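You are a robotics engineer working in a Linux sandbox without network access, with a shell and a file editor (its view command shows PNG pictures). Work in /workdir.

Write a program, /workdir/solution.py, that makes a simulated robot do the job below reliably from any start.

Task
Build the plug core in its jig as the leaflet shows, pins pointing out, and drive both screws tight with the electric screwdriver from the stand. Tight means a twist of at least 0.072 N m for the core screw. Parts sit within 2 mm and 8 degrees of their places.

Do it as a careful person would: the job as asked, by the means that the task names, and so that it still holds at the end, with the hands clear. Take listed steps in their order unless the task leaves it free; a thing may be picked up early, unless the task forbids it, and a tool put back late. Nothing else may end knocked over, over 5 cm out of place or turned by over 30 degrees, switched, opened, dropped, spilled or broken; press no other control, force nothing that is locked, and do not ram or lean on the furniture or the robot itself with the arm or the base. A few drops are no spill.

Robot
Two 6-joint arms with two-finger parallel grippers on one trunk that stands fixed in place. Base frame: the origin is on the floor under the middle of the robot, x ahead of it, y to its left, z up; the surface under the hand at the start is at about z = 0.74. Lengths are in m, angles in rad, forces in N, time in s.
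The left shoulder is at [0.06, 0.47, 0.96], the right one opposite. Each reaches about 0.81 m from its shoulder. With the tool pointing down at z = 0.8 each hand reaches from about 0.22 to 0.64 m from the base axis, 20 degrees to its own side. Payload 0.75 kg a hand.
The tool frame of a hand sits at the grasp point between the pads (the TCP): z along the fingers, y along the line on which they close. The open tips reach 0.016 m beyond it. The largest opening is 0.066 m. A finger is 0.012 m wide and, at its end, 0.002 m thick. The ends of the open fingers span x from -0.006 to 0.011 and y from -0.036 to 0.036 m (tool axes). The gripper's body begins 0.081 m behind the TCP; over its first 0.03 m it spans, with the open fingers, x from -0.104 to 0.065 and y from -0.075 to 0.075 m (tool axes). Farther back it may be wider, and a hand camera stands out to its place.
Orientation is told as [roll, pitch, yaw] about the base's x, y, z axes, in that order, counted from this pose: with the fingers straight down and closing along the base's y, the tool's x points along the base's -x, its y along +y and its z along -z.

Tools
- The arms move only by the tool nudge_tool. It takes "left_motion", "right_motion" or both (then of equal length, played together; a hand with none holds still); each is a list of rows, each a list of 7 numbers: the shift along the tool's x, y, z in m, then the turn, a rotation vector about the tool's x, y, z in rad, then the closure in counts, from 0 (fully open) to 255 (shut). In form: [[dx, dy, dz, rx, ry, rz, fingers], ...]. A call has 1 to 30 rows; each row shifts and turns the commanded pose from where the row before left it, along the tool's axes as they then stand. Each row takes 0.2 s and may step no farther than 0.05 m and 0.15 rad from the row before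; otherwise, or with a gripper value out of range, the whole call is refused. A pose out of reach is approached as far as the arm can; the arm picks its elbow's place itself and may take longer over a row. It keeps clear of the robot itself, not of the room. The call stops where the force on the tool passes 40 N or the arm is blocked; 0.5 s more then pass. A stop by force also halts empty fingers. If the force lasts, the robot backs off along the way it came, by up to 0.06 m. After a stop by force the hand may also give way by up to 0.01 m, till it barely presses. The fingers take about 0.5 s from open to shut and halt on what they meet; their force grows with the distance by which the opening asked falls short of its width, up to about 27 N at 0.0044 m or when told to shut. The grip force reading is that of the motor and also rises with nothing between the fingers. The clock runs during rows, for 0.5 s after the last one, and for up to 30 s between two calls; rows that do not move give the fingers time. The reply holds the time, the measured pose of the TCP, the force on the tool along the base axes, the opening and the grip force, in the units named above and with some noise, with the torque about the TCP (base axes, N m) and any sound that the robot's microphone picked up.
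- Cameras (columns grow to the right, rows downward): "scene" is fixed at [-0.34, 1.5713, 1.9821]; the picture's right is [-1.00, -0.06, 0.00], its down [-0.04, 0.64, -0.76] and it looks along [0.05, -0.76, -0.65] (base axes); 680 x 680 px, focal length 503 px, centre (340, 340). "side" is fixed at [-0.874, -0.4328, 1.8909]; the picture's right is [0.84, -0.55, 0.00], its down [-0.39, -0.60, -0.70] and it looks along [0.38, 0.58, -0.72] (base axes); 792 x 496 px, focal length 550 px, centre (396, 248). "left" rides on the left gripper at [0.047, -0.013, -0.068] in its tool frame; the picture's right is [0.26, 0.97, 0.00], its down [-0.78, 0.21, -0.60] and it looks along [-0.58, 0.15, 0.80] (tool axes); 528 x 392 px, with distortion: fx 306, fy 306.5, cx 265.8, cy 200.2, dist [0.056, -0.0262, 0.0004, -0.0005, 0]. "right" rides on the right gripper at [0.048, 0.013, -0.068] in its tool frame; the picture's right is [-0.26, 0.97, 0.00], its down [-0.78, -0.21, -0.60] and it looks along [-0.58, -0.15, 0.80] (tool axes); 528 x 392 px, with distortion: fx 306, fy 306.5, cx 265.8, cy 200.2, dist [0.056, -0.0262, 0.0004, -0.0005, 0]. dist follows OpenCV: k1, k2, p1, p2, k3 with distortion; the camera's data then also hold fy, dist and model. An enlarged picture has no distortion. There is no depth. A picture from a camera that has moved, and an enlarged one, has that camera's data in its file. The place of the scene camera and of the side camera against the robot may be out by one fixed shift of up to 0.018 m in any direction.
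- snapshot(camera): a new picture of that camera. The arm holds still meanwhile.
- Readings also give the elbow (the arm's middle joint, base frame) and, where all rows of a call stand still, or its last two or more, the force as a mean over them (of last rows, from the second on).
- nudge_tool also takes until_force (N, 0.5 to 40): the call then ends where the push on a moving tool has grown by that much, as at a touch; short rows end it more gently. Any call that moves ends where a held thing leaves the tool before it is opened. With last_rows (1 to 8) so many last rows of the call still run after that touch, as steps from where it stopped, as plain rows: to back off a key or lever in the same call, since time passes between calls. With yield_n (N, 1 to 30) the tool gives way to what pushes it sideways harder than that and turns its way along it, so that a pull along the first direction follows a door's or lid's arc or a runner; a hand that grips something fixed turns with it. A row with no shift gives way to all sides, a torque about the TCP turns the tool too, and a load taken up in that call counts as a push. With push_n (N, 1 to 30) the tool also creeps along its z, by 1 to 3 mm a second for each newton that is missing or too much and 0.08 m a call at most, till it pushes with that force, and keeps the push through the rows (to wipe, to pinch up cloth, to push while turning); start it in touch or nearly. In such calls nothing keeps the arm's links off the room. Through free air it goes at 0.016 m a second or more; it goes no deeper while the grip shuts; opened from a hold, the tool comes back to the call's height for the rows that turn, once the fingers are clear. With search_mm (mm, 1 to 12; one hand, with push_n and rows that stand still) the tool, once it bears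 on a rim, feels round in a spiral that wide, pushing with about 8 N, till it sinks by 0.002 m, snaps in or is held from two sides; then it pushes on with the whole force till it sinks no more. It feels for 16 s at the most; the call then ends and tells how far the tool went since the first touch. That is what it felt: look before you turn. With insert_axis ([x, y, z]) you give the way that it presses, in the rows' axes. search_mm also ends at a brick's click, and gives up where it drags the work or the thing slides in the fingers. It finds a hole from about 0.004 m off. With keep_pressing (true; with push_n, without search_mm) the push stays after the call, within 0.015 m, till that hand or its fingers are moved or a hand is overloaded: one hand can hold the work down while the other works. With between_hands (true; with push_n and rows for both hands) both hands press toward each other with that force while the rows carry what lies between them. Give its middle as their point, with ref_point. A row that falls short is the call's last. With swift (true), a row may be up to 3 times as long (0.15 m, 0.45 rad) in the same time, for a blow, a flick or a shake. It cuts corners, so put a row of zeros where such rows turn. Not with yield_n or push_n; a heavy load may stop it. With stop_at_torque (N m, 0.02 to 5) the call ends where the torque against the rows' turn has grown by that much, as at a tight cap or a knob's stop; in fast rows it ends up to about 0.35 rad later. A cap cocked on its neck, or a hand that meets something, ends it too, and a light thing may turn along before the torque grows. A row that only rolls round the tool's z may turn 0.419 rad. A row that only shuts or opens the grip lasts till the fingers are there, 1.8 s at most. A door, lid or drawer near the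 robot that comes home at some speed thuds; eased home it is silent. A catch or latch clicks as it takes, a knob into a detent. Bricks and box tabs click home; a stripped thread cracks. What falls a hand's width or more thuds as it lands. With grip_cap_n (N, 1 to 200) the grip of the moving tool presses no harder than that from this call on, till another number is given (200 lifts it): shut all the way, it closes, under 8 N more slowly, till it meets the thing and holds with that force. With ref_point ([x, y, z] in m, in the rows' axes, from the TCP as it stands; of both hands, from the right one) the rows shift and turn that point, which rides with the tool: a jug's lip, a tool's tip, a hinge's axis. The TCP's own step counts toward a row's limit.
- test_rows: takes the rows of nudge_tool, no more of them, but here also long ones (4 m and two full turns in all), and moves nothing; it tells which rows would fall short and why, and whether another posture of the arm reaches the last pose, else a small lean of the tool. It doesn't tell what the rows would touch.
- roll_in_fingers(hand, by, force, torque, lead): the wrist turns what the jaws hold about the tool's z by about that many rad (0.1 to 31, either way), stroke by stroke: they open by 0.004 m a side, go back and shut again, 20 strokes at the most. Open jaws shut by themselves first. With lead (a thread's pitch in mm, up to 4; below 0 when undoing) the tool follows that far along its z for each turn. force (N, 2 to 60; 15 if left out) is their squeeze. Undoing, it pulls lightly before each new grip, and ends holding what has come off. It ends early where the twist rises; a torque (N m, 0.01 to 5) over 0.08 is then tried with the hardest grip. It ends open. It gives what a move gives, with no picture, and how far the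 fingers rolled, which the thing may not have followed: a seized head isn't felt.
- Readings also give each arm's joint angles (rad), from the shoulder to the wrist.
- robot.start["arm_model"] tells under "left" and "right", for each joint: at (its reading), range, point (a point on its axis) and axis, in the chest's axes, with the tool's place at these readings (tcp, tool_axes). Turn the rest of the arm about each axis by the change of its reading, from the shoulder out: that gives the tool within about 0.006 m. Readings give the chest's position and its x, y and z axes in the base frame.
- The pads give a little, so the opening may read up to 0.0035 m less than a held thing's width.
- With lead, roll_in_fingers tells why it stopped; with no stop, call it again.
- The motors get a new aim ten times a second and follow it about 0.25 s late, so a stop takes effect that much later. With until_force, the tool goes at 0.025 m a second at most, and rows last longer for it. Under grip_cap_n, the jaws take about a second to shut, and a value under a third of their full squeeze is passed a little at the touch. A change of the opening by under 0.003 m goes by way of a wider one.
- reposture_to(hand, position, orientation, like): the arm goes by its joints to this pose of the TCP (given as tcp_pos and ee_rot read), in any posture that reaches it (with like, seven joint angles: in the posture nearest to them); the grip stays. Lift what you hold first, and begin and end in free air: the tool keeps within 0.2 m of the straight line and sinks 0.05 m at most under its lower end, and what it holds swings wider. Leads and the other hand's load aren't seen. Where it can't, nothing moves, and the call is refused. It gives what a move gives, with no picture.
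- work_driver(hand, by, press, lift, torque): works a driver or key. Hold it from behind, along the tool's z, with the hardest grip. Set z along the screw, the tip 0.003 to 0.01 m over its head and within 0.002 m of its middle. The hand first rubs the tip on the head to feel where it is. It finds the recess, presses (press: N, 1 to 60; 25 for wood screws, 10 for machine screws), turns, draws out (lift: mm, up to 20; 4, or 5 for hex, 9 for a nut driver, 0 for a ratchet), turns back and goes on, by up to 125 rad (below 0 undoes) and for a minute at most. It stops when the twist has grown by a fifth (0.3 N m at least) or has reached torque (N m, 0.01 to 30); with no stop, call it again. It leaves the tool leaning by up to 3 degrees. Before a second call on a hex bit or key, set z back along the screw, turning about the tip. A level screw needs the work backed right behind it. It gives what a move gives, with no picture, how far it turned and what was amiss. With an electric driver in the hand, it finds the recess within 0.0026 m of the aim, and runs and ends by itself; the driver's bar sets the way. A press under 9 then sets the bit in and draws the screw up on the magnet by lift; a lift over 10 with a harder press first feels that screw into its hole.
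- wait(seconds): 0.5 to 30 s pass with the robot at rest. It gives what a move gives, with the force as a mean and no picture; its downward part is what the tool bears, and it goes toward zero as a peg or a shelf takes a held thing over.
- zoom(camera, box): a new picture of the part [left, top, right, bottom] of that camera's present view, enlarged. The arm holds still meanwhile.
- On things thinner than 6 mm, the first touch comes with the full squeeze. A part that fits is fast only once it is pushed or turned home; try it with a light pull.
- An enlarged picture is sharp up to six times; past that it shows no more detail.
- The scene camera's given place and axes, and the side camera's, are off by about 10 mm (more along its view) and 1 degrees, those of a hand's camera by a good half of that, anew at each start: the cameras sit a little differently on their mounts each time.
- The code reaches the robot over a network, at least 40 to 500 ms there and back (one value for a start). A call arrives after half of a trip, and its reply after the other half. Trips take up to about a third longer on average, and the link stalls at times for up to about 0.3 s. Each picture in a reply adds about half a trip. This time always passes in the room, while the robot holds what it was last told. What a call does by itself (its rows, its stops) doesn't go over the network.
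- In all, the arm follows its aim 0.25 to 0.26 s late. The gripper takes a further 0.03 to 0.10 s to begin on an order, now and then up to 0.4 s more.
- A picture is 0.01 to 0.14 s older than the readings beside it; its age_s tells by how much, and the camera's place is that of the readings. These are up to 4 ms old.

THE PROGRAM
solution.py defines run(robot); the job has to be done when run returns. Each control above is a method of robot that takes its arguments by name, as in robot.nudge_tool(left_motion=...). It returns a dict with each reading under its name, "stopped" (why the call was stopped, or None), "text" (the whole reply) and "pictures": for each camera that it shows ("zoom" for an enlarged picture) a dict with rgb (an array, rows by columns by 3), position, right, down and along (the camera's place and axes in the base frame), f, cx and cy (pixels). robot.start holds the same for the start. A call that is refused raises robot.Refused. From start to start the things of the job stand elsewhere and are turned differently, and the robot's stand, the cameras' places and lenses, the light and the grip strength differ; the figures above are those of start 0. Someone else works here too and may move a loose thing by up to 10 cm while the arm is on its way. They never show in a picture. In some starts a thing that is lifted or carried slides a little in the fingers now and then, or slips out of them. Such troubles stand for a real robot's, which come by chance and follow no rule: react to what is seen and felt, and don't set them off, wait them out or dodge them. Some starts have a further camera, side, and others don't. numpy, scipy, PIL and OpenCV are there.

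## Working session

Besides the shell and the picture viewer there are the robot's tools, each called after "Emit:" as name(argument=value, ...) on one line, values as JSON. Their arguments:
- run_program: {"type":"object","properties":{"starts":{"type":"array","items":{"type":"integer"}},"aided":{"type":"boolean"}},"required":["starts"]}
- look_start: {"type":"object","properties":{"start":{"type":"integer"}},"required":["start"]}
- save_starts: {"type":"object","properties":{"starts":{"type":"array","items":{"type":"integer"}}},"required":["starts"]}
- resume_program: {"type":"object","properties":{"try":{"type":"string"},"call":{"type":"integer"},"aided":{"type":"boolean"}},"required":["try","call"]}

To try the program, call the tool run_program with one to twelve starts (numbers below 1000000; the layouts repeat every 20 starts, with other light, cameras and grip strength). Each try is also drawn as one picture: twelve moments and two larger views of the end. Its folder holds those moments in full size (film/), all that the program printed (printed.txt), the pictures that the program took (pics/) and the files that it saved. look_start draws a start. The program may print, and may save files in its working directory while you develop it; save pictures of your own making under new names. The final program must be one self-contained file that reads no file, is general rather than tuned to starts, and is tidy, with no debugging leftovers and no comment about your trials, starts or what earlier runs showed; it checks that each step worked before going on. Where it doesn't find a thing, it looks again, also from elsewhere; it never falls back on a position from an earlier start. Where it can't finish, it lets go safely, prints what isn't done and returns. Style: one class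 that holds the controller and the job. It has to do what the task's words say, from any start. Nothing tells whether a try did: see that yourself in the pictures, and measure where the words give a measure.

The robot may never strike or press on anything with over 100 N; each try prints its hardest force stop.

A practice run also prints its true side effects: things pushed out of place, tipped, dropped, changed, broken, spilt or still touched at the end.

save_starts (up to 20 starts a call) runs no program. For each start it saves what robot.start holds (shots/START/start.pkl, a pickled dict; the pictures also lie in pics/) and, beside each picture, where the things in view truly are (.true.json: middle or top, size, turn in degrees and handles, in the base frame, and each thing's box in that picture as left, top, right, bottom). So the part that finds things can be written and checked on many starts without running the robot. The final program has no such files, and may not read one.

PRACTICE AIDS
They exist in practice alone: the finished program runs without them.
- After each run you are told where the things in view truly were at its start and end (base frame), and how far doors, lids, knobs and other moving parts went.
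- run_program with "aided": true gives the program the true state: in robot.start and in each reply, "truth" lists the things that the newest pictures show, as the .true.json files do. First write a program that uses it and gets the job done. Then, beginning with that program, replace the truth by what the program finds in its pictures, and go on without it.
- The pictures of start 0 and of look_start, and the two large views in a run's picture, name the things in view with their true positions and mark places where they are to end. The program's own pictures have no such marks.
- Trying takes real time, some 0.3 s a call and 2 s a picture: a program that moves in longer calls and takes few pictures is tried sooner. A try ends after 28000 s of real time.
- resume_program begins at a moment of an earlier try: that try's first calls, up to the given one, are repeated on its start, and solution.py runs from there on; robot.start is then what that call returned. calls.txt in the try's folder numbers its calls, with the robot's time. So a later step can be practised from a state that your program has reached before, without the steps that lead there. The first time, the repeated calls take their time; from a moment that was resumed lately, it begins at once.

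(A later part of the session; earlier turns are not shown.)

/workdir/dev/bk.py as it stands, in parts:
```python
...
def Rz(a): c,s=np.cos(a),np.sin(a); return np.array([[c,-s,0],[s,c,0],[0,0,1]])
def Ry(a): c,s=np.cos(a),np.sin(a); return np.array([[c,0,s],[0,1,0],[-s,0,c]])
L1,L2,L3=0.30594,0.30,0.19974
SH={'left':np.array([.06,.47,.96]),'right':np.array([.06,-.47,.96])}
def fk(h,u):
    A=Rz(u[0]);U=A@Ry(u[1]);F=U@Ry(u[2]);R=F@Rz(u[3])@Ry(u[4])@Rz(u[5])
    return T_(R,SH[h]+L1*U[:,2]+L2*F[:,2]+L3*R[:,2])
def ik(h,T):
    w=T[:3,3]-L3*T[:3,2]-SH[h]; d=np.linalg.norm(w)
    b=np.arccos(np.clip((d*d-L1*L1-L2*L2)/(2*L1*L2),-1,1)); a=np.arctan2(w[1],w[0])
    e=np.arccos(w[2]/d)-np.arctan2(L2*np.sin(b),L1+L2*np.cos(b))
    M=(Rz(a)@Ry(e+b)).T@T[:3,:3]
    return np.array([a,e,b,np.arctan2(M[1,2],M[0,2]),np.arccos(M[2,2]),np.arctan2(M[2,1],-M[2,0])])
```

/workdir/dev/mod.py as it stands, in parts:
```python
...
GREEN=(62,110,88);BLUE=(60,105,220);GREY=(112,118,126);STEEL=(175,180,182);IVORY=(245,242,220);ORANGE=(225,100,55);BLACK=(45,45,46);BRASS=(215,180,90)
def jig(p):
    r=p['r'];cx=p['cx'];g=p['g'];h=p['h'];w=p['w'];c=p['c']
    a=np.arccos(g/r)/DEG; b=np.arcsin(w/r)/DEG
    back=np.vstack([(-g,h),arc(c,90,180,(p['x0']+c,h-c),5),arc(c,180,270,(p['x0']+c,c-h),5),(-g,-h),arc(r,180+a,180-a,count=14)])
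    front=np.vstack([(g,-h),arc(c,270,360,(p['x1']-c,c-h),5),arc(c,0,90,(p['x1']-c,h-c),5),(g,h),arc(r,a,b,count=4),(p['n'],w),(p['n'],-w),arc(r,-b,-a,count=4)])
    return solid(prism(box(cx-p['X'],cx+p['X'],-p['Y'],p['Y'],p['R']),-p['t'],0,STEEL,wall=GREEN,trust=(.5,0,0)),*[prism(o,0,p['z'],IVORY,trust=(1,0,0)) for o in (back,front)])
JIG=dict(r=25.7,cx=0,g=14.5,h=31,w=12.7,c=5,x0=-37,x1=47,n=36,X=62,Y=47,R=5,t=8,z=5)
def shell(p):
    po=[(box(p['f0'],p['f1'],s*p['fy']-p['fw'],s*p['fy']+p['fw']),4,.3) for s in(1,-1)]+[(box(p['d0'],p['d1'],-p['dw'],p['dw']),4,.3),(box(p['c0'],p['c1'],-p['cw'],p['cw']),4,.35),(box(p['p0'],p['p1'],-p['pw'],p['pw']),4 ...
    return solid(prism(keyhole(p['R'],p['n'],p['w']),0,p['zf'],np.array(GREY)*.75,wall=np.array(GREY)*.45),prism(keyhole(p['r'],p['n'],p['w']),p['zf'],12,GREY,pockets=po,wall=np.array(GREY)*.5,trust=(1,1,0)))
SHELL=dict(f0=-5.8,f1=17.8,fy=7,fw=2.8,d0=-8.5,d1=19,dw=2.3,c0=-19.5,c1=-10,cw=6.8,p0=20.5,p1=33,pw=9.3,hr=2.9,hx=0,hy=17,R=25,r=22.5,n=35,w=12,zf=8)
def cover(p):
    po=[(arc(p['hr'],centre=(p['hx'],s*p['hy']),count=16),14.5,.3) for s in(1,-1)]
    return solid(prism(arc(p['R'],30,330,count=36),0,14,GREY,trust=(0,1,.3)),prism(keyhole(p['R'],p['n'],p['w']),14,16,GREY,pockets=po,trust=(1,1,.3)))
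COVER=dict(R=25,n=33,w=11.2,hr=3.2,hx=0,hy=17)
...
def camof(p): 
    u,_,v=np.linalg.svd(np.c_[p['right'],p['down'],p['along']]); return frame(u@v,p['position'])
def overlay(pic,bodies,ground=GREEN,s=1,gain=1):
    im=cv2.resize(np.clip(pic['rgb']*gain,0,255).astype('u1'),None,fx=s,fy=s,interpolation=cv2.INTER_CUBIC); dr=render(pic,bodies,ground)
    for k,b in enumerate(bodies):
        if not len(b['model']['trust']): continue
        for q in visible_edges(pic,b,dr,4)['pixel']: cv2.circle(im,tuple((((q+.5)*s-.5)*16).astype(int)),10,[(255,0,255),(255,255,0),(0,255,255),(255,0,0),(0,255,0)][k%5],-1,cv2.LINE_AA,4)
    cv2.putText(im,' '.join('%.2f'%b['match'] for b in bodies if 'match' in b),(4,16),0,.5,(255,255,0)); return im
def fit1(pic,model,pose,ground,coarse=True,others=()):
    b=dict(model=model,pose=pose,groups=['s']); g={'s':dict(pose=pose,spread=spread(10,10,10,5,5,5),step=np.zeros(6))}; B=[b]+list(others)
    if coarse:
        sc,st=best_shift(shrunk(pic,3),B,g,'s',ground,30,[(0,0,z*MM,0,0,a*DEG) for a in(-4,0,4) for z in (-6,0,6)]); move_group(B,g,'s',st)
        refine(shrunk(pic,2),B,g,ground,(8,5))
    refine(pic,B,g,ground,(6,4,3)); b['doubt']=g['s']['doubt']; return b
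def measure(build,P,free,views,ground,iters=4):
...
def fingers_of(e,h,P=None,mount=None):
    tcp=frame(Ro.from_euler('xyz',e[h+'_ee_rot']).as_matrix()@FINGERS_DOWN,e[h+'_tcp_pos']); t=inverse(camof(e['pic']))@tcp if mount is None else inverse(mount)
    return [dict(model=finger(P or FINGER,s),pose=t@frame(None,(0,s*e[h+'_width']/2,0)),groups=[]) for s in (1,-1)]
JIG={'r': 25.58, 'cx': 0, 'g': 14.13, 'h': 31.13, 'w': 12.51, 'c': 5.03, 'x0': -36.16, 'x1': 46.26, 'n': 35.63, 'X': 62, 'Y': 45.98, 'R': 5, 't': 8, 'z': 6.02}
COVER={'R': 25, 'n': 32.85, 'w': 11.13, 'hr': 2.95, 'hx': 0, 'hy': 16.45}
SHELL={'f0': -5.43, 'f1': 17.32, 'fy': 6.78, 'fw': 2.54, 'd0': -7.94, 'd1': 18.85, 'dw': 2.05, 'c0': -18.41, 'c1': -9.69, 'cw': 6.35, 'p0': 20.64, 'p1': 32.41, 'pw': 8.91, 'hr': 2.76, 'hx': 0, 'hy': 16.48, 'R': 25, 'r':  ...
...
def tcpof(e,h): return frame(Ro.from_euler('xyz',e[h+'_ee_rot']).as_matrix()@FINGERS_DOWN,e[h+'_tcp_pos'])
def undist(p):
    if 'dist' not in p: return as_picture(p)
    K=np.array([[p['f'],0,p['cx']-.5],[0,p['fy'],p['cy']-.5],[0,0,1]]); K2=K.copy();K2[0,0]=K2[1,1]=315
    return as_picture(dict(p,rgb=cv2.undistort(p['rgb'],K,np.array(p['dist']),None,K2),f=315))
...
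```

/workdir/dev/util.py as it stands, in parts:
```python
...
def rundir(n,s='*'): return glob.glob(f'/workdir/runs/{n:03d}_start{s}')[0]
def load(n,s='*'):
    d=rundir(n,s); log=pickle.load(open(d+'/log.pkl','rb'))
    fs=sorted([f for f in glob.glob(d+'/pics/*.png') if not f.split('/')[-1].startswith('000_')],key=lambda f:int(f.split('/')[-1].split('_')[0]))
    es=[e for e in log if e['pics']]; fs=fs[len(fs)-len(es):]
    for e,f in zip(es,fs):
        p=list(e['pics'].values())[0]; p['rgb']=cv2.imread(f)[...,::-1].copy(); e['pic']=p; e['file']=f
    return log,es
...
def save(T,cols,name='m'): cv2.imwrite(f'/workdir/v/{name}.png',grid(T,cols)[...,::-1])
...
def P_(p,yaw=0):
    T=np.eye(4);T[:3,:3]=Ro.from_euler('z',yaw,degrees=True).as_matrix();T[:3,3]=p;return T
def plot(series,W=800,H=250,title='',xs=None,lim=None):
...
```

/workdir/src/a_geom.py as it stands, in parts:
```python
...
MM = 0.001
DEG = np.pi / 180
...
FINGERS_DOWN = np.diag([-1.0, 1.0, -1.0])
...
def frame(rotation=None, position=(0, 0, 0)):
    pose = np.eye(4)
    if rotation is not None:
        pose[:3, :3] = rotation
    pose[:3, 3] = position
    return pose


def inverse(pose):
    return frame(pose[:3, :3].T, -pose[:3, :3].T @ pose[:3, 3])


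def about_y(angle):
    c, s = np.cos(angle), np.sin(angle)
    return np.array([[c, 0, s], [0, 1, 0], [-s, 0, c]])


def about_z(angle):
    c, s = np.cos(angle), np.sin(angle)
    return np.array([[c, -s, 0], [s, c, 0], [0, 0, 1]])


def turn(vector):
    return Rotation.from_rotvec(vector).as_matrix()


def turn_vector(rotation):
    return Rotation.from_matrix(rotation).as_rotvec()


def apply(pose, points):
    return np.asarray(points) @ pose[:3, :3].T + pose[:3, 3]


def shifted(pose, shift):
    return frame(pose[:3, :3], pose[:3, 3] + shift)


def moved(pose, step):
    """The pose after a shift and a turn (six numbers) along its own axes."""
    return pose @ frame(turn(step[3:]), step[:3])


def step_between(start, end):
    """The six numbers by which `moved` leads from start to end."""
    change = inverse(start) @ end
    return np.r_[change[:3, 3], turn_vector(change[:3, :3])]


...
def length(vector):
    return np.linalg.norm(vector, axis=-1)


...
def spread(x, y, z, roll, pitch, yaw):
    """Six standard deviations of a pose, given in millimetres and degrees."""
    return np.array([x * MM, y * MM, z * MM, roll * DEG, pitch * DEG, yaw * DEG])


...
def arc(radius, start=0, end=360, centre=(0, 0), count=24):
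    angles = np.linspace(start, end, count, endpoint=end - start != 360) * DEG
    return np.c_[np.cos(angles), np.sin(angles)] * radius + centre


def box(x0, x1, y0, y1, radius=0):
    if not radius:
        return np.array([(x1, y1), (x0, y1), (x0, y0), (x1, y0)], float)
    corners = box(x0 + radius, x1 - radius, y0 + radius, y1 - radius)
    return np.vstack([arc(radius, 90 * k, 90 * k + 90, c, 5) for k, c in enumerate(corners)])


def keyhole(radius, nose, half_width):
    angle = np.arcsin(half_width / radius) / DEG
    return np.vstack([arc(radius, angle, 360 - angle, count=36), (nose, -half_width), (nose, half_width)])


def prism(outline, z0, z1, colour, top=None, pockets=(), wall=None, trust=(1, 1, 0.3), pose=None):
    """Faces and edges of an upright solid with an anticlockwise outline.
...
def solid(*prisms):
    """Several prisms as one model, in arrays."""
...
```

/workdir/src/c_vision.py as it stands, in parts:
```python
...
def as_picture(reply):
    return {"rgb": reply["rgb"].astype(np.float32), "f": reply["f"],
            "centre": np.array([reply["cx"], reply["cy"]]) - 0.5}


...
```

View /workdir/v/m.png

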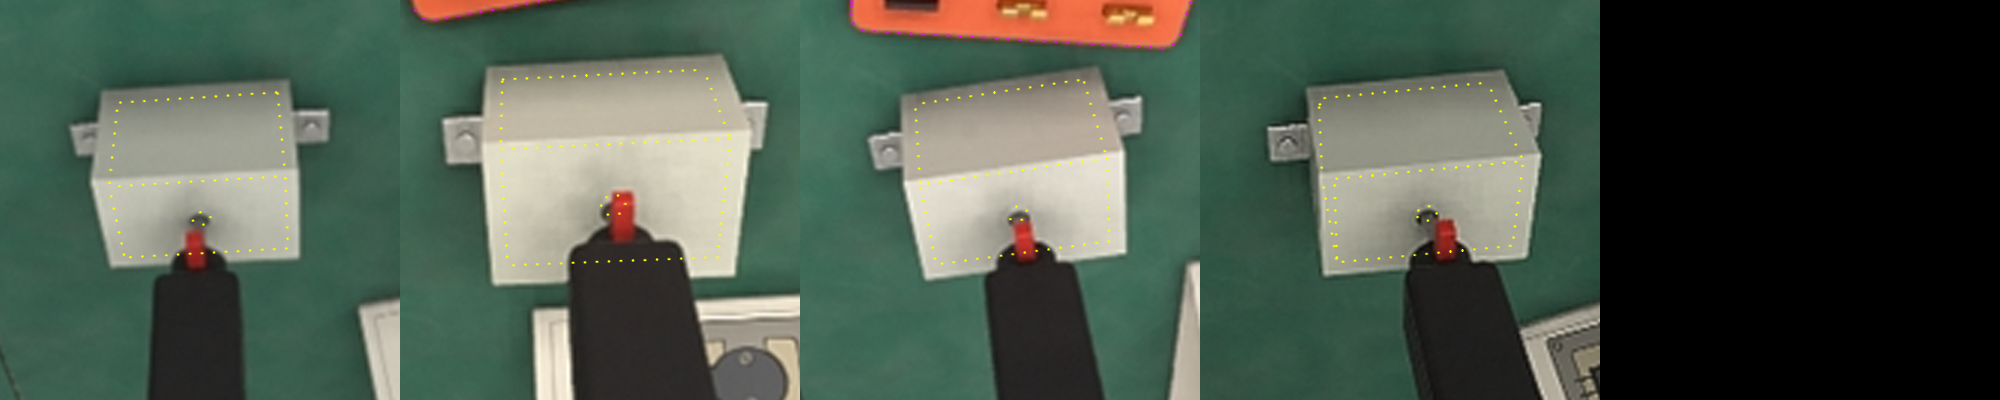

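```bash
cd /workdir/dev && cat > m8.py <<'E'
from mod import *
PALE=(205,208,200);RED=(205,45,40)
def stand(p): return solid(prism(box(-p['X'],p['X'],-p['Y'],p['Y']),0,p['H'],PALE,wall=np.array(PALE)*.72,pockets=[(arc(p['r'],count=12),4,.3)],trust=(1,1,.5)))
ST=dict(X=52,Y=34,H=66,r=5)
def driver(p):
    w=p['w'];c=p['c']
    return solid(prism(box(-w,w,-w,w,c),p['z2'],p['z3'],BLACK,wall=BLACK,trust=(1,1,1)),prism(arc(p['rn']),p['z1'],p['z2'],BLACK,wall=BLACK),prism(arc(p['rc']),p['z0'],p['z1'],BLACK,top=arc(p['rn']),wall=BLACK),
       prism(arc(p['rs'],count=12),0,p['z0'],STEEL),prism(box(-p['bw'],p['bw'],-p['bl'],-10),p['b0'],p['b1'],RED,wall=RED,trust=(1,1,1)))
DR=dict(w=17,c=4,z0=86,z1=94,z2=110,z3=220,rn=12,rc=6,rs=3.2,bw=4,bl=29,b0=98,b1=106)
log,es=load(3); T=[];V=pickle.load(open('standv.pkl','rb'))
for v in V: v['pose']=fit1(v['pic'],stand(ST),v['pose'],GREEN)['pose']
e=es[23]; pic=as_picture(e['pic']); b=fit1(pic,stand(ST),inverse(camof(e['pic']))@P_((.439,-.18,.74),-90),GREEN); V.append(dict(pic=pic,pose=b['pose']))
ST=measure(stand,ST,['Y','H','r'],V,GREEN)
b=V[-1]['body']; W=camof(e['pic'])@b['pose']
D=W@frame(turn([-.02,-.02,0]),(0.001,0,.006))
for e in es[23:25]:
    C=inverse(camof(e['pic'])); T.append(overlay(as_picture(e['pic']),[dict(model=stand(ST),pose=C@W),dict(model=driver(DR),pose=C@D)],s=2))
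save(T,2)
E
python m8.py
```

```text
{'X': 52, 'Y': 35.45, 'H': 69.04, 'r': 5.28}
```

View /workdir/v/m.png

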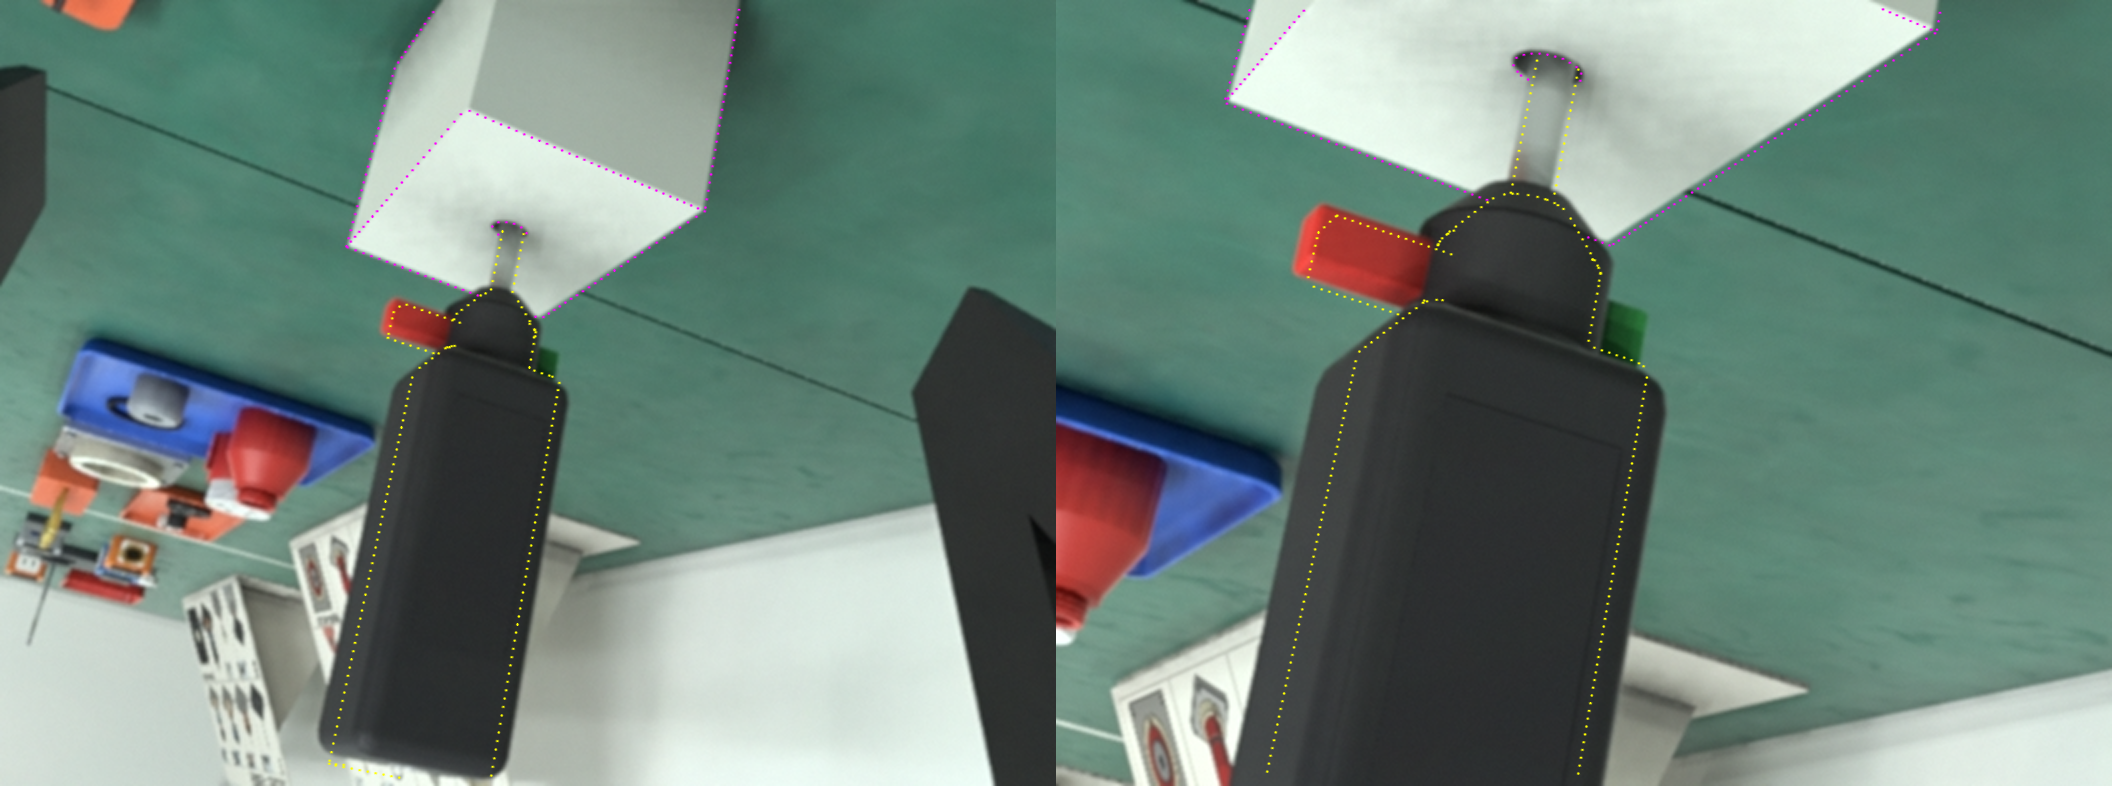

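```bash
cd /workdir/dev && cat m2.py | head -20; cat > m9.py <<'E'
from mod import *
exec(open('bk.py').read())
from scipy.optimize import least_squares
log,es=load(3); S=[]
def nose(p,yaw,d): return P_(p,yaw)@P_((-d,0,0))
W={'jig':P_((.373,.036,.75),-90),'cover':nose((.389,.23,.744),53,.004),'shell':nose((.373,.324,.744),-95,.005)}
M={'jig':jig(JIG),'cover':cover(COVER),'shell':shell(SHELL)}
for k,e in enumerate(es[:14]):
    n='jig' if k<6 else 'cover' if k<10 else 'shell'
    pic=undist(e['pic']); b=fit1(pic,M[n],inverse(camof(e['pic']))@W[n],GREEN if k<6 else BLUE,True,fingers_of(e,'left'))
    if b['match']>.7: S.append((n,ik('left',tcpof(e,'left')),inverse(tcpof(e,'left'))@camof(e['pic']),b['pose']))
def res(x,mode):
    out=[]
    for n,u,m,p in S:
        T=fk('left',u); w=T[:3,3]-.1*T[:3,2]; el=SH['left']+L1*(Rz(u[0])@Ry(u[1]))[:,2]
        sag=np.r_[0,x[6]*length((w-SH['left'])[:2]),x[7]*length((w-el)[:2]),0,0,0]*mode
        A=fk('left',u+x[:6]+sag)@moved(m,x[8:14])@p; B=moved(W[n],np.r_[x[14:17],0,0,x[17]]) if n=='jig' else W[n]
        out.append(step_between(B,A)/spread(1,1,1,1,1,1))
    return np.array(out)
for mode in (0,1):
    r=least_squares(lambda x:np.r_[res(x,mode).ravel(),x[:6]/.04,x[6:8]/.1,x[8:14]/spread(4,4,4,.5,.5,.5),x[14:]/.02],np.zeros(18)); print(r.x); print(res(r.x,mode).std(0))
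print(np.c_[res(r.x*0,1),res(r.x,1)].round(1))
E
python m9.py
```

```text
from mod import *; from bk import ik
log,es=load(4); h='left'; W=P_((0.376,0.033,0.757),-92); D=[];M=[]
for e in es[7:]:
    pic=as_picture(e['pic']); b=fit1(pic,jig(JIG),inverse(camof(e['pic']))@W,GREEN,others=fingers_of(e,h))
    w=camof(e['pic'])@b['pose']; M.append(step_between(tcpof(e,h),camof(e['pic'])))
    print((w[:3,3]*1000).round(2),Ro.from_matrix(w[:3,:3]).as_euler('zyx',degrees=True).round(2),np.array(e[h+'_tcp_pos'])*1000,((np.array(e[h+'_tcp_pos'])-e['cmd'][h][:3,3])*1000).round(1))
np.set_printoptions(precision=5)
print(np.mean(M,0),np.std(M,0))
log,es=load(3); print([step_between(tcpof(e,'right'),camof(e['pic'])) for e in es[19:22]])
[ 0.0271  0.0009  0.0012 -0.0504  0.0107  0.0072 -0.     -0.      0.0029  0.0001  0.0034 -0.0001  0.0005 -0.0001 -0.0037 -0.0013  0.0014 -0.0032]
[0.2286 0.4185 0.2864 0.4851 0.5161 0.1938]
[ 0.027  -0.0016  0.0022 -0.0503  0.0107  0.007   0.0057 -0.0037  0.0029  0.      0.0035 -0.0001  0.0004 -0.0001 -0.0038 -0.0014  0.0011 -0.0032]
[0.2172 0.4081 0.2863 0.4873 0.5214 0.1943]
[[ 1.3  0.2  5.5  2.7  0.8 -1.6  0.2 -0.6  0.2 -0.2 -0.4 -0.1]
 [ 1.1  0.7  5.   2.3  0.8 -1.5  0.1 -0.2 -0.3 -0.6 -0.4 -0. ]
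 [ 2.2 -3.2  7.8  2.4  1.2 -1.7  0.  -0.2 -0.3 -0.6  0.5  0.3]
 [ 5.  -5.5  7.2  1.8  0.8 -2.9  0.1  0.1 -0.1 -0.6  0.2 -0. ]
 [ 8.3 -2.4  9.4  2.3  0.4 -2.9  0.   0.4  0.4 -0.3 -0.  -0.1]
 [ 3.5  3.6  7.6  2.8  0.9 -2.4 -0.4  0.6  0.2  0.   0.2 -0.2]
 [-1.9 -5.6  6.1 -2.4 -3.6 -2.8  0.1 -0.7  0.4 -1.2 -1.4  0.2]
 [-5.  -1.8  3.7 -1.1 -2.9 -2.8  0.4  0.  -0.1 -0.4 -0.8  0.3]
 [-7.3 -7.   4.9 -1.4 -1.9 -3.5 -0.1 -0.2 -0.5 -0.4 -0.1 -0.3]
 [ 0.5 -9.2  4.3 -0.5 -2.6 -3.   0.   0.1 -0.3  0.4 -0.3 -0.2]
 [ 4.1  5.2  5.5  2.7  0.1 -3.1  0.3  0.4 -0.1  0.9 -1.2  0.3]
 [ 4.2 -1.1  3.8  0.9  1.4 -3.5 -0.3 -0.6  0.2 -0.3 -0.2 -0.2]
 [ 9.3  2.5  5.3  1.   1.2 -3.6  0.2 -0.7  0.2 -0.4 -0.  -0.1]
 [ 4.   9.2  5.2  1.5  1.8 -3.2  0.1 -0.   0.3 -0.1  0.3 -0. ]]
```

```bash
cd /workdir && cat > src/b_shapes.py <<'E'
# ---------------------------------------------------------------- the things of the job

GREEN, BLUE, ORANGE, RED = (62, 110, 88), (60, 105, 220), (225, 100, 55), (205, 45, 40)
BLACK, GREY, STEEL, PALE = (45, 45, 46), (112, 118, 126), (175, 180, 182), (205, 208, 200)
IVORY, BRASS = (245, 242, 220), (225, 195, 105)

JIG_FLOOR, SHELL_FLANGE, SHELL_TOP, SLOT_FLOOR, STAND_TOP = 10.0, 8.5, 12.0, 6.0, 70.0
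SCREW_HOLE = 16.5


def at(x, y, z):
    return frame(None, np.array([x, y, z]) * MM)


def jig_shape():
    rear = np.vstack([(-14.1, 31.1), box(-36.2, 0, -31.1, 31.1, 5)[5:15], (-14.1, -31.1),
                      arc(25.6, 236.5, 123.5, count=14)])
    corners = box(0, 46.3, -31.1, 31.1, 5)
    front = np.vstack([(14.1, -31.1), corners[15:], corners[:5], (14.1, 31.1), arc(25.6, 56.5, 29.3, count=4),
                       (35.6, 12.5), (35.6, -12.5), arc(25.6, -29.3, -56.5, count=4)])
    return solid(prism(box(-62, 62, -46, 46, 5), 0, JIG_FLOOR, STEEL, wall=GREEN, trust=(0.5, 0, 0)),
                 *[prism(pad, JIG_FLOOR, JIG_FLOOR + 6, IVORY, trust=(1, 0, 0)) for pad in (rear, front)])


def shell_shape():
    slots = [box(-5.45, 17.35, 4.25, 9.3), box(-5.45, 17.35, -9.3, -4.25), box(-7.95, 18.85, -2.05, 2.05),
             box(-18.4, -9.7, -6.35, 6.35), box(20.65, 32.4, -8.9, 8.9),
             arc(2.75, centre=(0, SCREW_HOLE), count=16), arc(2.75, centre=(0, -SCREW_HOLE), count=16)]
    return solid(prism(keyhole(25, 35, 12), 0, SHELL_FLANGE, 0.75 * np.array(GREY)),
                 prism(keyhole(22, 35, 12), SHELL_FLANGE, SHELL_TOP, GREY, wall=0.5 * np.array(GREY),
                       pockets=[(slot, SLOT_FLOOR, 0.3) for slot in slots], trust=(1, 1, 0)))


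def cover_shape():
    holes = [(arc(2.95, centre=(0, y), count=16), 14.5, 0.3) for y in (SCREW_HOLE, -SCREW_HOLE)]
    return solid(prism(arc(25, 30, 330, count=36), 0, 14, GREY, trust=(0, 1, 0.3)),
                 prism(keyhole(25, 32.9, 11.1), 14, 16, GREY, pockets=holes))


def fork_shape():
    return solid(*[prism(box(x0, x1, -2, 2), 0, height, BRASS, trust=(1, 0.3, 0.3))
                   for x0, x1, height in ((-11, -3, 16), (-3, 3, 10), (3, 11, 16))])


def carrier_shape():
    pins = [prism(box(5.5, 23.5, y - 0.75, y + 0.75), 7, 13, PALE, trust=(1, 0, 0)) for y in (-6.35, 6.35)]
    return solid(prism(box(-5.5, 5.5, -8.5, 8.5), 0, 16, 1.3 * np.array(BLACK)), *pins)


def screw_shape():
    return solid(prism(arc(2.5, count=16), 0, 16, BLACK, wall=BLACK),
                 prism(arc(4.3), 16, 21, BLACK, wall=BLACK, trust=(1, 1, 1)))


def driver_shape():
    return solid(prism(arc(3.2, count=12), 0, 86, STEEL),
                 prism(arc(7), 86, 94, BLACK, top=arc(14), wall=BLACK),
                 prism(arc(14), 94, 110, BLACK, wall=BLACK),
                 prism(box(-21, 21, -21, 21, 6), 110, 220, BLACK, wall=BLACK, trust=(1, 1, 1)),
                 prism(box(-4, 4, -30, -13), 98, 106, RED, wall=RED, trust=(1, 1, 1)))


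def finger_section(z, opening, side):
    """The outline of one finger at the height z of the tool's frame."""
    x0, x1, inner, outer = (np.interp(z, (-81, -50, -30, 15.5), row) for row in
                            ((-30, -23.1, -16.3, -0.8), (22, 22.2, 18.2, 9.1), (4, 5, 4.4, 0.2), (28, 28, 21.7, 1.7)))
    return box(x0, x1, *sorted(side * (opening / 2 + y) for y in (inner, outer)))


def fingers_shape(opening):
    return solid(*[prism(finger_section(z0, opening, side), z0, z1, BLACK, top=finger_section(z1, opening, side),
                         wall=BLACK, trust=(trust, trust, 0))
                   for side in (1, -1) for z0, z1, trust in ((-30, 15.5, 1), (-50, -30, 0), (-70, -50, 0))])


SHAPES = {
    "jig": jig_shape(), "shell": shell_shape(), "cover": cover_shape(), "fork": fork_shape(),
    "carrier": carrier_shape(), "screw": screw_shape(), "driver": driver_shape(),
    "divider": solid(prism(box(-13, 13, -1.5, 1.5), 0, 16, 1.3 * np.array(BLACK))),
    "cutout": solid(prism(box(-4, 4, -6, 6), 0, 16, IVORY, wall=0.7 * np.array(IVORY), trust=(1, 1, 1))),
    "holder": solid(prism(box(-82, 82, -41.85, 41.85, 7.8), 0, 10, ORANGE, wall=0.4 * np.array(ORANGE))),
    "tray": solid(prism(box(-105, 105, -55, 55, 12), 0, 14, BLUE, pockets=[(box(-102, 102, -52, 52, 9), 4, 0.95)])),
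    "stand": solid(prism(box(-52, 52, -35.4, 35.4), 0, STAND_TOP, PALE, wall=0.72 * np.array(PALE),
                         pockets=[(arc(5.3, count=16), 6, 0.3)], trust=(1, 1, 0.5)),
                   prism(box(-72, 72, -10, 10), 0, 5, STEEL, trust=(0, 0, 0))),
    "leaflet": solid(prism(box(-210, 210, 0, 193), 0, 265, PALE, top=box(-210, 210, 130, 140), wall=PALE)),
}


def kind_of(name):
    return name.split()[-1]


E
cat > src/d_arm.py <<'E'
# ---------------------------------------------------------------- the arms

UPPER_ARM, FOREARM, HAND = 0.30594, 0.30, 0.19974
SHOULDERS = {"left": np.array([0.06, 0.47, 0.96]), "right": np.array([0.06, -0.47, 0.96])}
LOWEST = np.array([-2.0, -1.2, 0.33, -2.9, 0.25, -2.9])
HIGHEST = np.array([2.0, 1.38, 2.6, 2.9, 2.1, 2.9])
PLAY = np.array([4.0, 11.0, 3.0, 3.0, 3.0, 3.0]) * 0.001
TIP = np.array([4.2, 0.0, 15.5]) * MM


def forward(hand, joints):
    """The tool's pose for the angles of waist, shoulder, elbow and the three wrist joints."""
    upper_arm = about_z(joints[0]) @ about_y(joints[1])
    forearm = upper_arm @ about_y(joints[2])
    tool = forearm @ about_z(joints[3]) @ about_y(joints[4]) @ about_z(joints[5])
    return frame(tool, SHOULDERS[hand] + UPPER_ARM * upper_arm[:, 2] + FOREARM * forearm[:, 2] + HAND * tool[:, 2])


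def backward(hand, poses):
    """Joint angles for one or many poses of the tool; the elbow is straight for those out of reach."""
    wrist = poses[..., :3, 3] - HAND * poses[..., :3, 2] - SHOULDERS[hand]
    span = length(wrist)
    waist = np.arctan2(wrist[..., 1], wrist[..., 0])
    elbow = np.arccos(np.clip((span ** 2 - UPPER_ARM ** 2 - FOREARM ** 2) / (2 * UPPER_ARM * FOREARM), -1, 1))
    shoulder = (np.arccos(wrist[..., 2] / span)
                - np.arctan2(FOREARM * np.sin(elbow), UPPER_ARM + FOREARM * np.cos(elbow)))
    forearm = Rotation.from_euler("ZY", np.stack([waist, shoulder + elbow], -1)).as_matrix()
    rest = forearm.swapaxes(-1, -2) @ poses[..., :3, :3]
    return np.stack([waist, shoulder, elbow, np.arctan2(rest[..., 1, 2], rest[..., 0, 2]),
                     np.arccos(np.clip(rest[..., 2, 2], -1, 1)), np.arctan2(rest[..., 2, 1], -rest[..., 2, 0])], -1)


def arm_jacobian(hand, joints, point):
    """How a point of the tool shifts and the tool turns (base axes) per radian of each joint."""
    pose = forward(hand, joints)
    others = [forward(hand, joints + change) for change in 1e-5 * np.eye(6)]
    return np.array([gap_between(pose, other, point) for other in others]).T / 1e-5


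def gap_between(pose, goal, point):
    return np.r_[apply(goal, point) - apply(pose, point), turn_vector(goal[:3, :3] @ pose[:3, :3].T)]


E
cat > dev/e7.py <<'E'
import pickle
class J:
    def __init__(s,robot):
        s.robot=robot; s.r=robot.start; s.log=[]
    def pose(s,h): return frame(Rotation.from_euler('xyz',s.r[h+'_ee_rot']).as_matrix()@FINGERS_DOWN,s.r[h+'_tcp_pos'])
    def u(s,h): return backward(h,s.pose(h))
    def rep(s,h,T):
        s.r=s.robot.reposture_to(hand=h,position=T[:3,3].tolist(),orientation=Rotation.from_matrix(T[:3,:3]@FINGERS_DOWN).as_euler('xyz').tolist())
        s.r=s.robot.wait(seconds=2); s.aim=backward(h,T); s.bias=s.aim-s.u(h); s.log.append(('rep',s.aim,s.u(h),None,s.r['time_s']))
    def send(s,h,aim,tag,gap,hold=0):
        row=step_between(forward(h,s.aim),forward(h,aim)).tolist()+[0]
        s.r=s.robot.nudge_tool(**{h+'_motion':[row]+[[0]*7]*hold}); s.aim=aim; s.log.append((tag,aim,s.u(h),gap,s.r['time_s']))
    def settle(s,h,G,mode,tag):
        for i in range(14):
            u=s.u(h); g=gap_between(s.pose(h),G,TIP)
            if length(g[:2])<.25*MM and abs(g[2])<.8*MM and length(g[3:])<.9*DEG: break
            Jm=arm_jacobian(h,u,TIP); w=1/spread(.2,.2,.5,.6,.6,.6)
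            c=np.array([.002,.002,.002,.006,.006,.02])**-2*(1 if mode&1 else .05)*min(1,(1.5*MM/length(g[:3]))**2)
            A=Jm*w[:,None]; du=np.linalg.solve(A.T@A+np.diag(c),A.T@(g*w))
            d=s.aim-u-s.bias; lean=np.clip(d,-PLAY,PLAY); s.bias=s.bias+.7*(d-lean)
            share=np.clip(abs(du)*length(A.T)/1.2,0,1)**2
            rest=lean*(.6 if mode&2 else 1)
            s.send(h,u+du+s.bias+share*np.sign(du)*PLAY+(1-share)*rest,tag,g)
        s.r=s.robot.wait(seconds=1); s.log.append(('wait',s.aim,s.u(h),g,s.r['time_s']))
        return i,round(float(length(gap_between(s.pose(h),G,TIP)[:2])/MM),2)
def run(robot):
    d=J(robot); rng=np.random.default_rng(1); h='left'
    T=frame(about_y(-15*DEG)@FINGERS_DOWN,(.37,.05,.85)); d.rep(h,T)
    for mode in range(4):
        print(mode,[d.settle(h,shifted(T,rng.normal(size=3)*2.5*MM),mode,f'{mode} {k}') for k in range(10)])
    pickle.dump(d.log,open('log.pkl','wb'))
E
cat src/a_geom.py src/b_shapes.py src/d_arm.py dev/e7.py > solution.py && python -c "import solution"
```

```text
(no output)
```

Emit:
run_program(starts=[7], aided=true)

```text
start 7: the program ran to its end; ended at 505 s after 500 calls; force stops 0; side effects: none; picture: runs/008_start7/film.png
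truly, at the start (base frame, m): core shell middle [0.373, 0.324, 0.75], turned -95.0 degrees; core cover middle [0.389, 0.23, 0.752], turned 53.0 degrees; prong carrier middle [0.264, -0.168, 0.752], turned -97.0 degrees; electric cross screwdriver middle [0.439, -0.18, 0.899], turned -90.0 degrees; way bar (green end pushed in: it drives in; red: o middle [0.434, -0.18, 0.848], slid to 0.005 (shut -0.005, open 0.005); electric cross screwdriver shaft middle [0.44, -0.18, 0.795], turned to 0.0 degrees (shut 0.0, open 360.0); core parts holder middle [0.284, -0.184, 0.745], turned -97.0 degrees; core leaflet middle [0.615, 0.152, 0.873], turned -77.0 degrees; shell tray middle [0.369, 0.277, 0.747], turned -95.0 degrees
truly, at the end (base frame, m): core shell middle [0.373, 0.324, 0.75], turned -95.0 degrees; core cover middle [0.389, 0.23, 0.752], turned 53.0 degrees; prong carrier middle [0.264, -0.168, 0.752], turned -97.0 degrees; electric cross screwdriver middle [0.439, -0.18, 0.899], turned -90.0 degrees; way bar (green end pushed in: it drives in; red: o middle [0.434, -0.18, 0.848], slid to 0.005 (shut -0.005, open 0.005); electric cross screwdriver shaft middle [0.44, -0.18, 0.795], turned to 0.0 degrees (shut 0.0, open 360.0); shell tray middle [0.369, 0.277, 0.747], turned -95.0 degrees; core leaflet middle [0.615, 0.152, 0.873], turned -77.0 degrees; core parts holder middle [0.284, -0.184, 0.745], turned -97.0 degrees
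truly, parts that move: way bar (green end pushed in: it drives in; red: o slides from -5 (shut) to 5 (open) mm: 5 at the start, 5 to 5 on the way, 5 at the end; electric cross screwdriver shaft turns from 0 (shut) to 360 (open) degrees: 0 at the start, 0 to 0 on the way, 0 at the end
0 [(13, 0.38), (5, 1.02), (13, 0.58), (8, 0.32), (13, 2.27), (6, 0.33), (6, 0.22), (5, 0.61), (13, 0.79), (13, 0.87)]
1 [(13, 0.5), (13, 2.34), (13, 1.82), (13, 0.88), (4, 0.05), (13, 0.57), (13, 0.27), (13, 1.13), (11, 0.13), (13, 0.26)]
2 [(13, 1.39), (10, 0.2), (13, 1.17), (13, 0.35), (10, 0.33), (9, 0.22), (7, 0.86), (13, 1.21), (13, 0.65), (13, 0.55)]
3 [(13, 0.25), (8, 1.85), (13, 0.8), (13, 0.29), (11, 0.34), (6, 0.51), (13, 0.7), (13, 0.45), (13, 1.47), (3, 0.58)]
```

```bash
cd /workdir/dev && cat > m10.py <<'E'
from mod import *
L=pickle.load(open(rundir(8)+'/log.pkl','rb'))
A=np.array([l[1] for l in L])*1000;U=np.array([l[2] for l in L])*1000; b=(A-U).mean(0); print(b,(A-U).std(0))
s=slice(20,110)
save([plot([(A-b-U[0])[s,j],(U-U[0])[s,j]],900,260,f'j{j}') for j in range(6)],2)
E
python m10.py
```

```text
[ -1.098 -20.909  -9.789   0.281  -0.352  -0.792] [4.37  9.544 4.397 3.119 4.664 3.893]
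```

View /workdir/v/m.png

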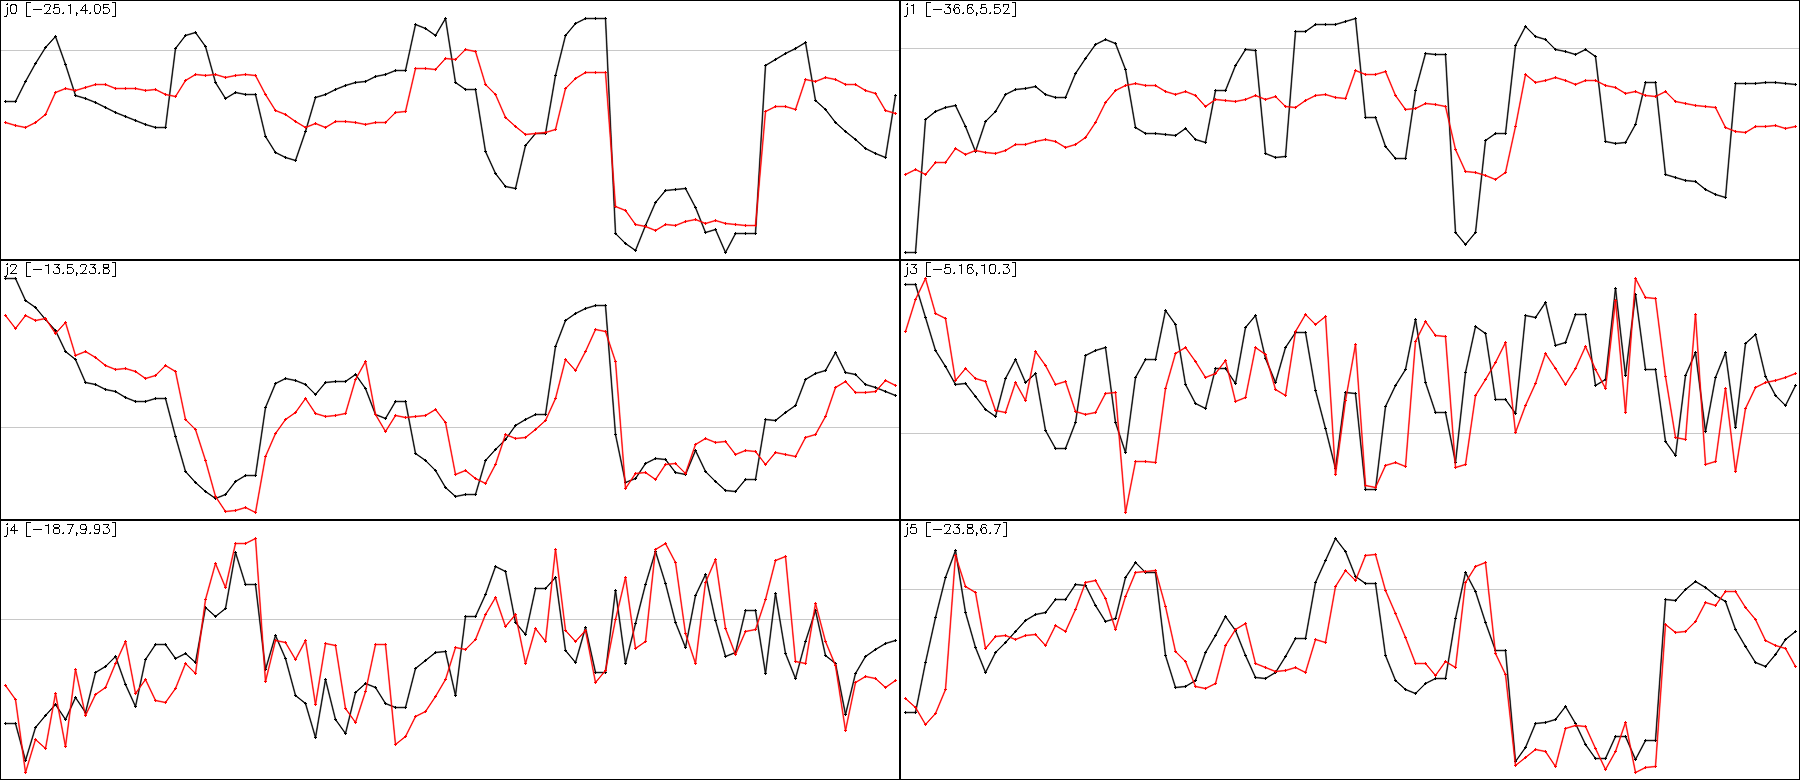

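```bash
cd /workdir/dev && cat > m11.py <<'E'
from mod import *
exec(open('../src/d_arm.py').read())
h='left'
for n in (5,6):
    log,_=load(n); tags=[]
    for e in log:
        if e['tag'] not in tags: tags.append(e['tag'])
    for t in tags:
        E=[e for e in log if e['tag']==t]
        if len(E)<8: continue
        U=np.array([backward(h,tcpof(e,h)) for e in E])*1000; A=np.array([backward(h,e['cmd'][h]) for e in E])*1000
        print(f'{t:14s}','dA',abs(np.diff(A,axis=0)).mean(0).round(1),'rms 2-step dU',(np.sqrt(((U[4:]-U[2:-2])**2).mean(0)/2)).round(1),'dt',round(E[-1]['time_s']-E[-2]['time_s'],2))
L=pickle.load(open(rundir(8)+'/log.pkl','rb'))
A=np.array([l[1] for l in L])*1000;U=np.array([l[2] for l in L])*1000; D=A-U; D-=D.mean(0)
T=[]
for j in (0,1,2,3,4,5):
    x=(A[1:]-U[:-1])[:,j]-(A-U).mean(0)[j]; y=np.diff(U[:,j]); k=(abs(x)<22)&np.array([l[0]!='wait' for l in L[1:]]); T.append(plot([y[k]],500,300,f'j{j} dU vs demand {x[k].min():.0f} {x[k].max():.0f}',xs=x[k]))
save(T,3)
E
python m11.py
```

```text
zero           dA [0. 0. 0. 0. 0. 0.] rms 2-step dU [0.2 0.4 0.8 0.4 1.  0.8] dt 1.0
tiny           dA [0.  0.  0.1 0.  0.  0. ] rms 2-step dU [0.2 0.3 0.5 0.8 0.7 0.9] dt 0.9
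small          dA [0.5 0.6 1.1 0.  0.6 0.3] rms 2-step dU [0.2 0.6 1.2 1.1 0.9 1.3] dt 0.9
smallhold      dA [0.5 0.6 1.1 0.  0.6 0.3] rms 2-step dU [0.2 0.4 0.8 0.8 1.1 1. ] dt 1.5
one            dA [0.3 0.3 0.6 0.  0.3 0.2] rms 2-step dU [0.3 0.3 0.6 0.9 0.8 1. ] dt 1.2
uf             dA [0.5 0.6 1.1 0.  0.6 0.3] rms 2-step dU [0.1 0.1 0.2 0.1 0.2 0.1] dt 0.9
grip           dA [0. 0. 0. 0. 0. 0.] rms 2-step dU [0.3 0.3 0.5 3.6 3.6 1.2] dt 1.1
rep            dA [0. 0. 0. 0. 0. 0.] rms 2-step dU [0.2 0.5 1.1 0.7 1.2 0.9] dt 1.2
snap           dA [0.6 0.7 1.3 0.  0.7 0.4] rms 2-step dU [0.  0.2 0.3 0.4 0.1 0.4] dt 0.0
3 0.03 0       dA [ 4.8  5.7 10.6  0.   5.9  3.4] rms 2-step dU [0.3 0.4 0.8 1.1 1.4 1. ] dt 0.9
6 0.03 0       dA [ 9.5 11.4 21.2  0.1 11.9  6.8] rms 2-step dU [0.5 0.5 2.4 1.  2.4 1.2] dt 0.9
12 0.03 0      dA [19.  22.8 42.4  0.1 23.8 13.5] rms 2-step dU [1.4 0.8 4.4 1.3 3.1 3.3] dt 1.0
12 0.03 3      dA [19.  22.8 42.4  0.1 23.8 13.5] rms 2-step dU [1.5 0.9 1.9 0.8 1.6 1.6] dt 1.5
12 0.001 0     dA [19.  22.8 42.4  0.1 23.8 13.5] rms 2-step dU [1.  0.8 3.5 0.6 2.3 1. ] dt 3.4
rot 0.001 0    dA [0. 0. 0. 0. 0. 1.] rms 2-step dU [0.2 0.4 1.8 1.1 0.9 1.4] dt 0.9
rot 0.003 0    dA [0. 0. 0. 0. 0. 3.] rms 2-step dU [0.2 0.2 0.4 0.9 0.8 1. ] dt 0.9
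rot 0.02 0     dA [ 0.  0.  0.  0.  0. 20.] rms 2-step dU [0.4 0.4 1.1 2.5 2.4 4.4] dt 1.0
rot 0.02 3     dA [ 0.  0.  0.  0.  0. 20.] rms 2-step dU [0.3 0.3 0.9 2.5 2.9 2.8] dt 1.5
ramp0          dA [0.8 1.  1.8 0.  1.  0.5] rms 2-step dU [1.  1.2 2.9 0.9 1.9 1.1] dt 1.0
ramp1          dA [0.7 1.1 2.1 0.5 0.7 1.2] rms 2-step dU [0.9 1.8 3.4 1.1 1.8 2.1] dt 1.0
ramp2          dA [0.  1.6 0.8 0.7 2.3 1. ] rms 2-step dU [0.3 1.8 1.5 1.2 3.3 1.5] dt 1.0
```

View /workdir/v/m.png

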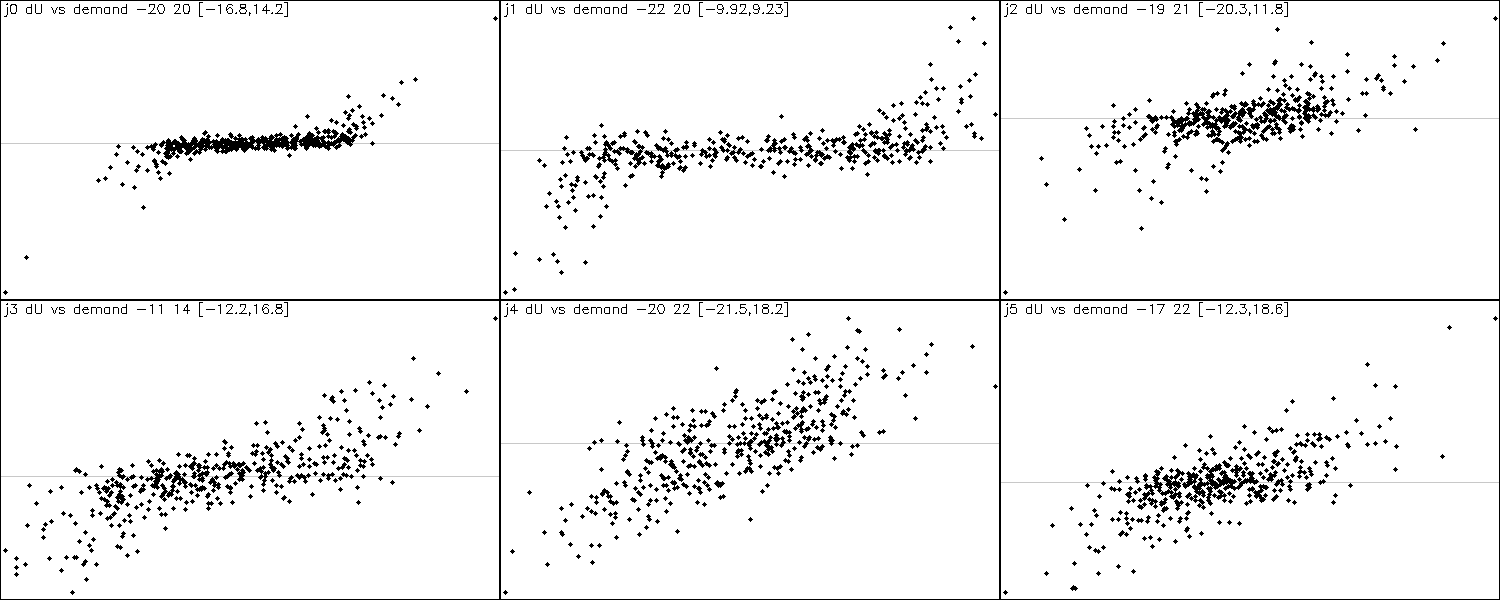

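```bash
cd /workdir && sed -i "s/\[\[0\]\*7\]\*hold}); s.aim=aim/[[0]*7]*hold},until_force=20); s.aim=aim/; s/s.r=s.robot.wait(seconds=1); s.log.append(('wait',s.aim,s.u(h),g,s.r\['time_s'\]))/s.send(h,s.aim+1e-4,'wait',g)/; s/for k in range(10)\])/for k in range(7)])/" dev/e7.py && cat src/a_geom.py src/b_shapes.py src/d_arm.py dev/e7.py > solution.py && python -c "import solution" && grep -n until_force dev/e7.py | cut -c1-150
```

```text
12:        s.r=s.robot.nudge_tool(**{h+'_motion':[row]+[[0]*7]*hold},until_force=20); s.aim=aim; s.log.append((tag,aim,s.u(h),gap,s.r['time_s']))
```

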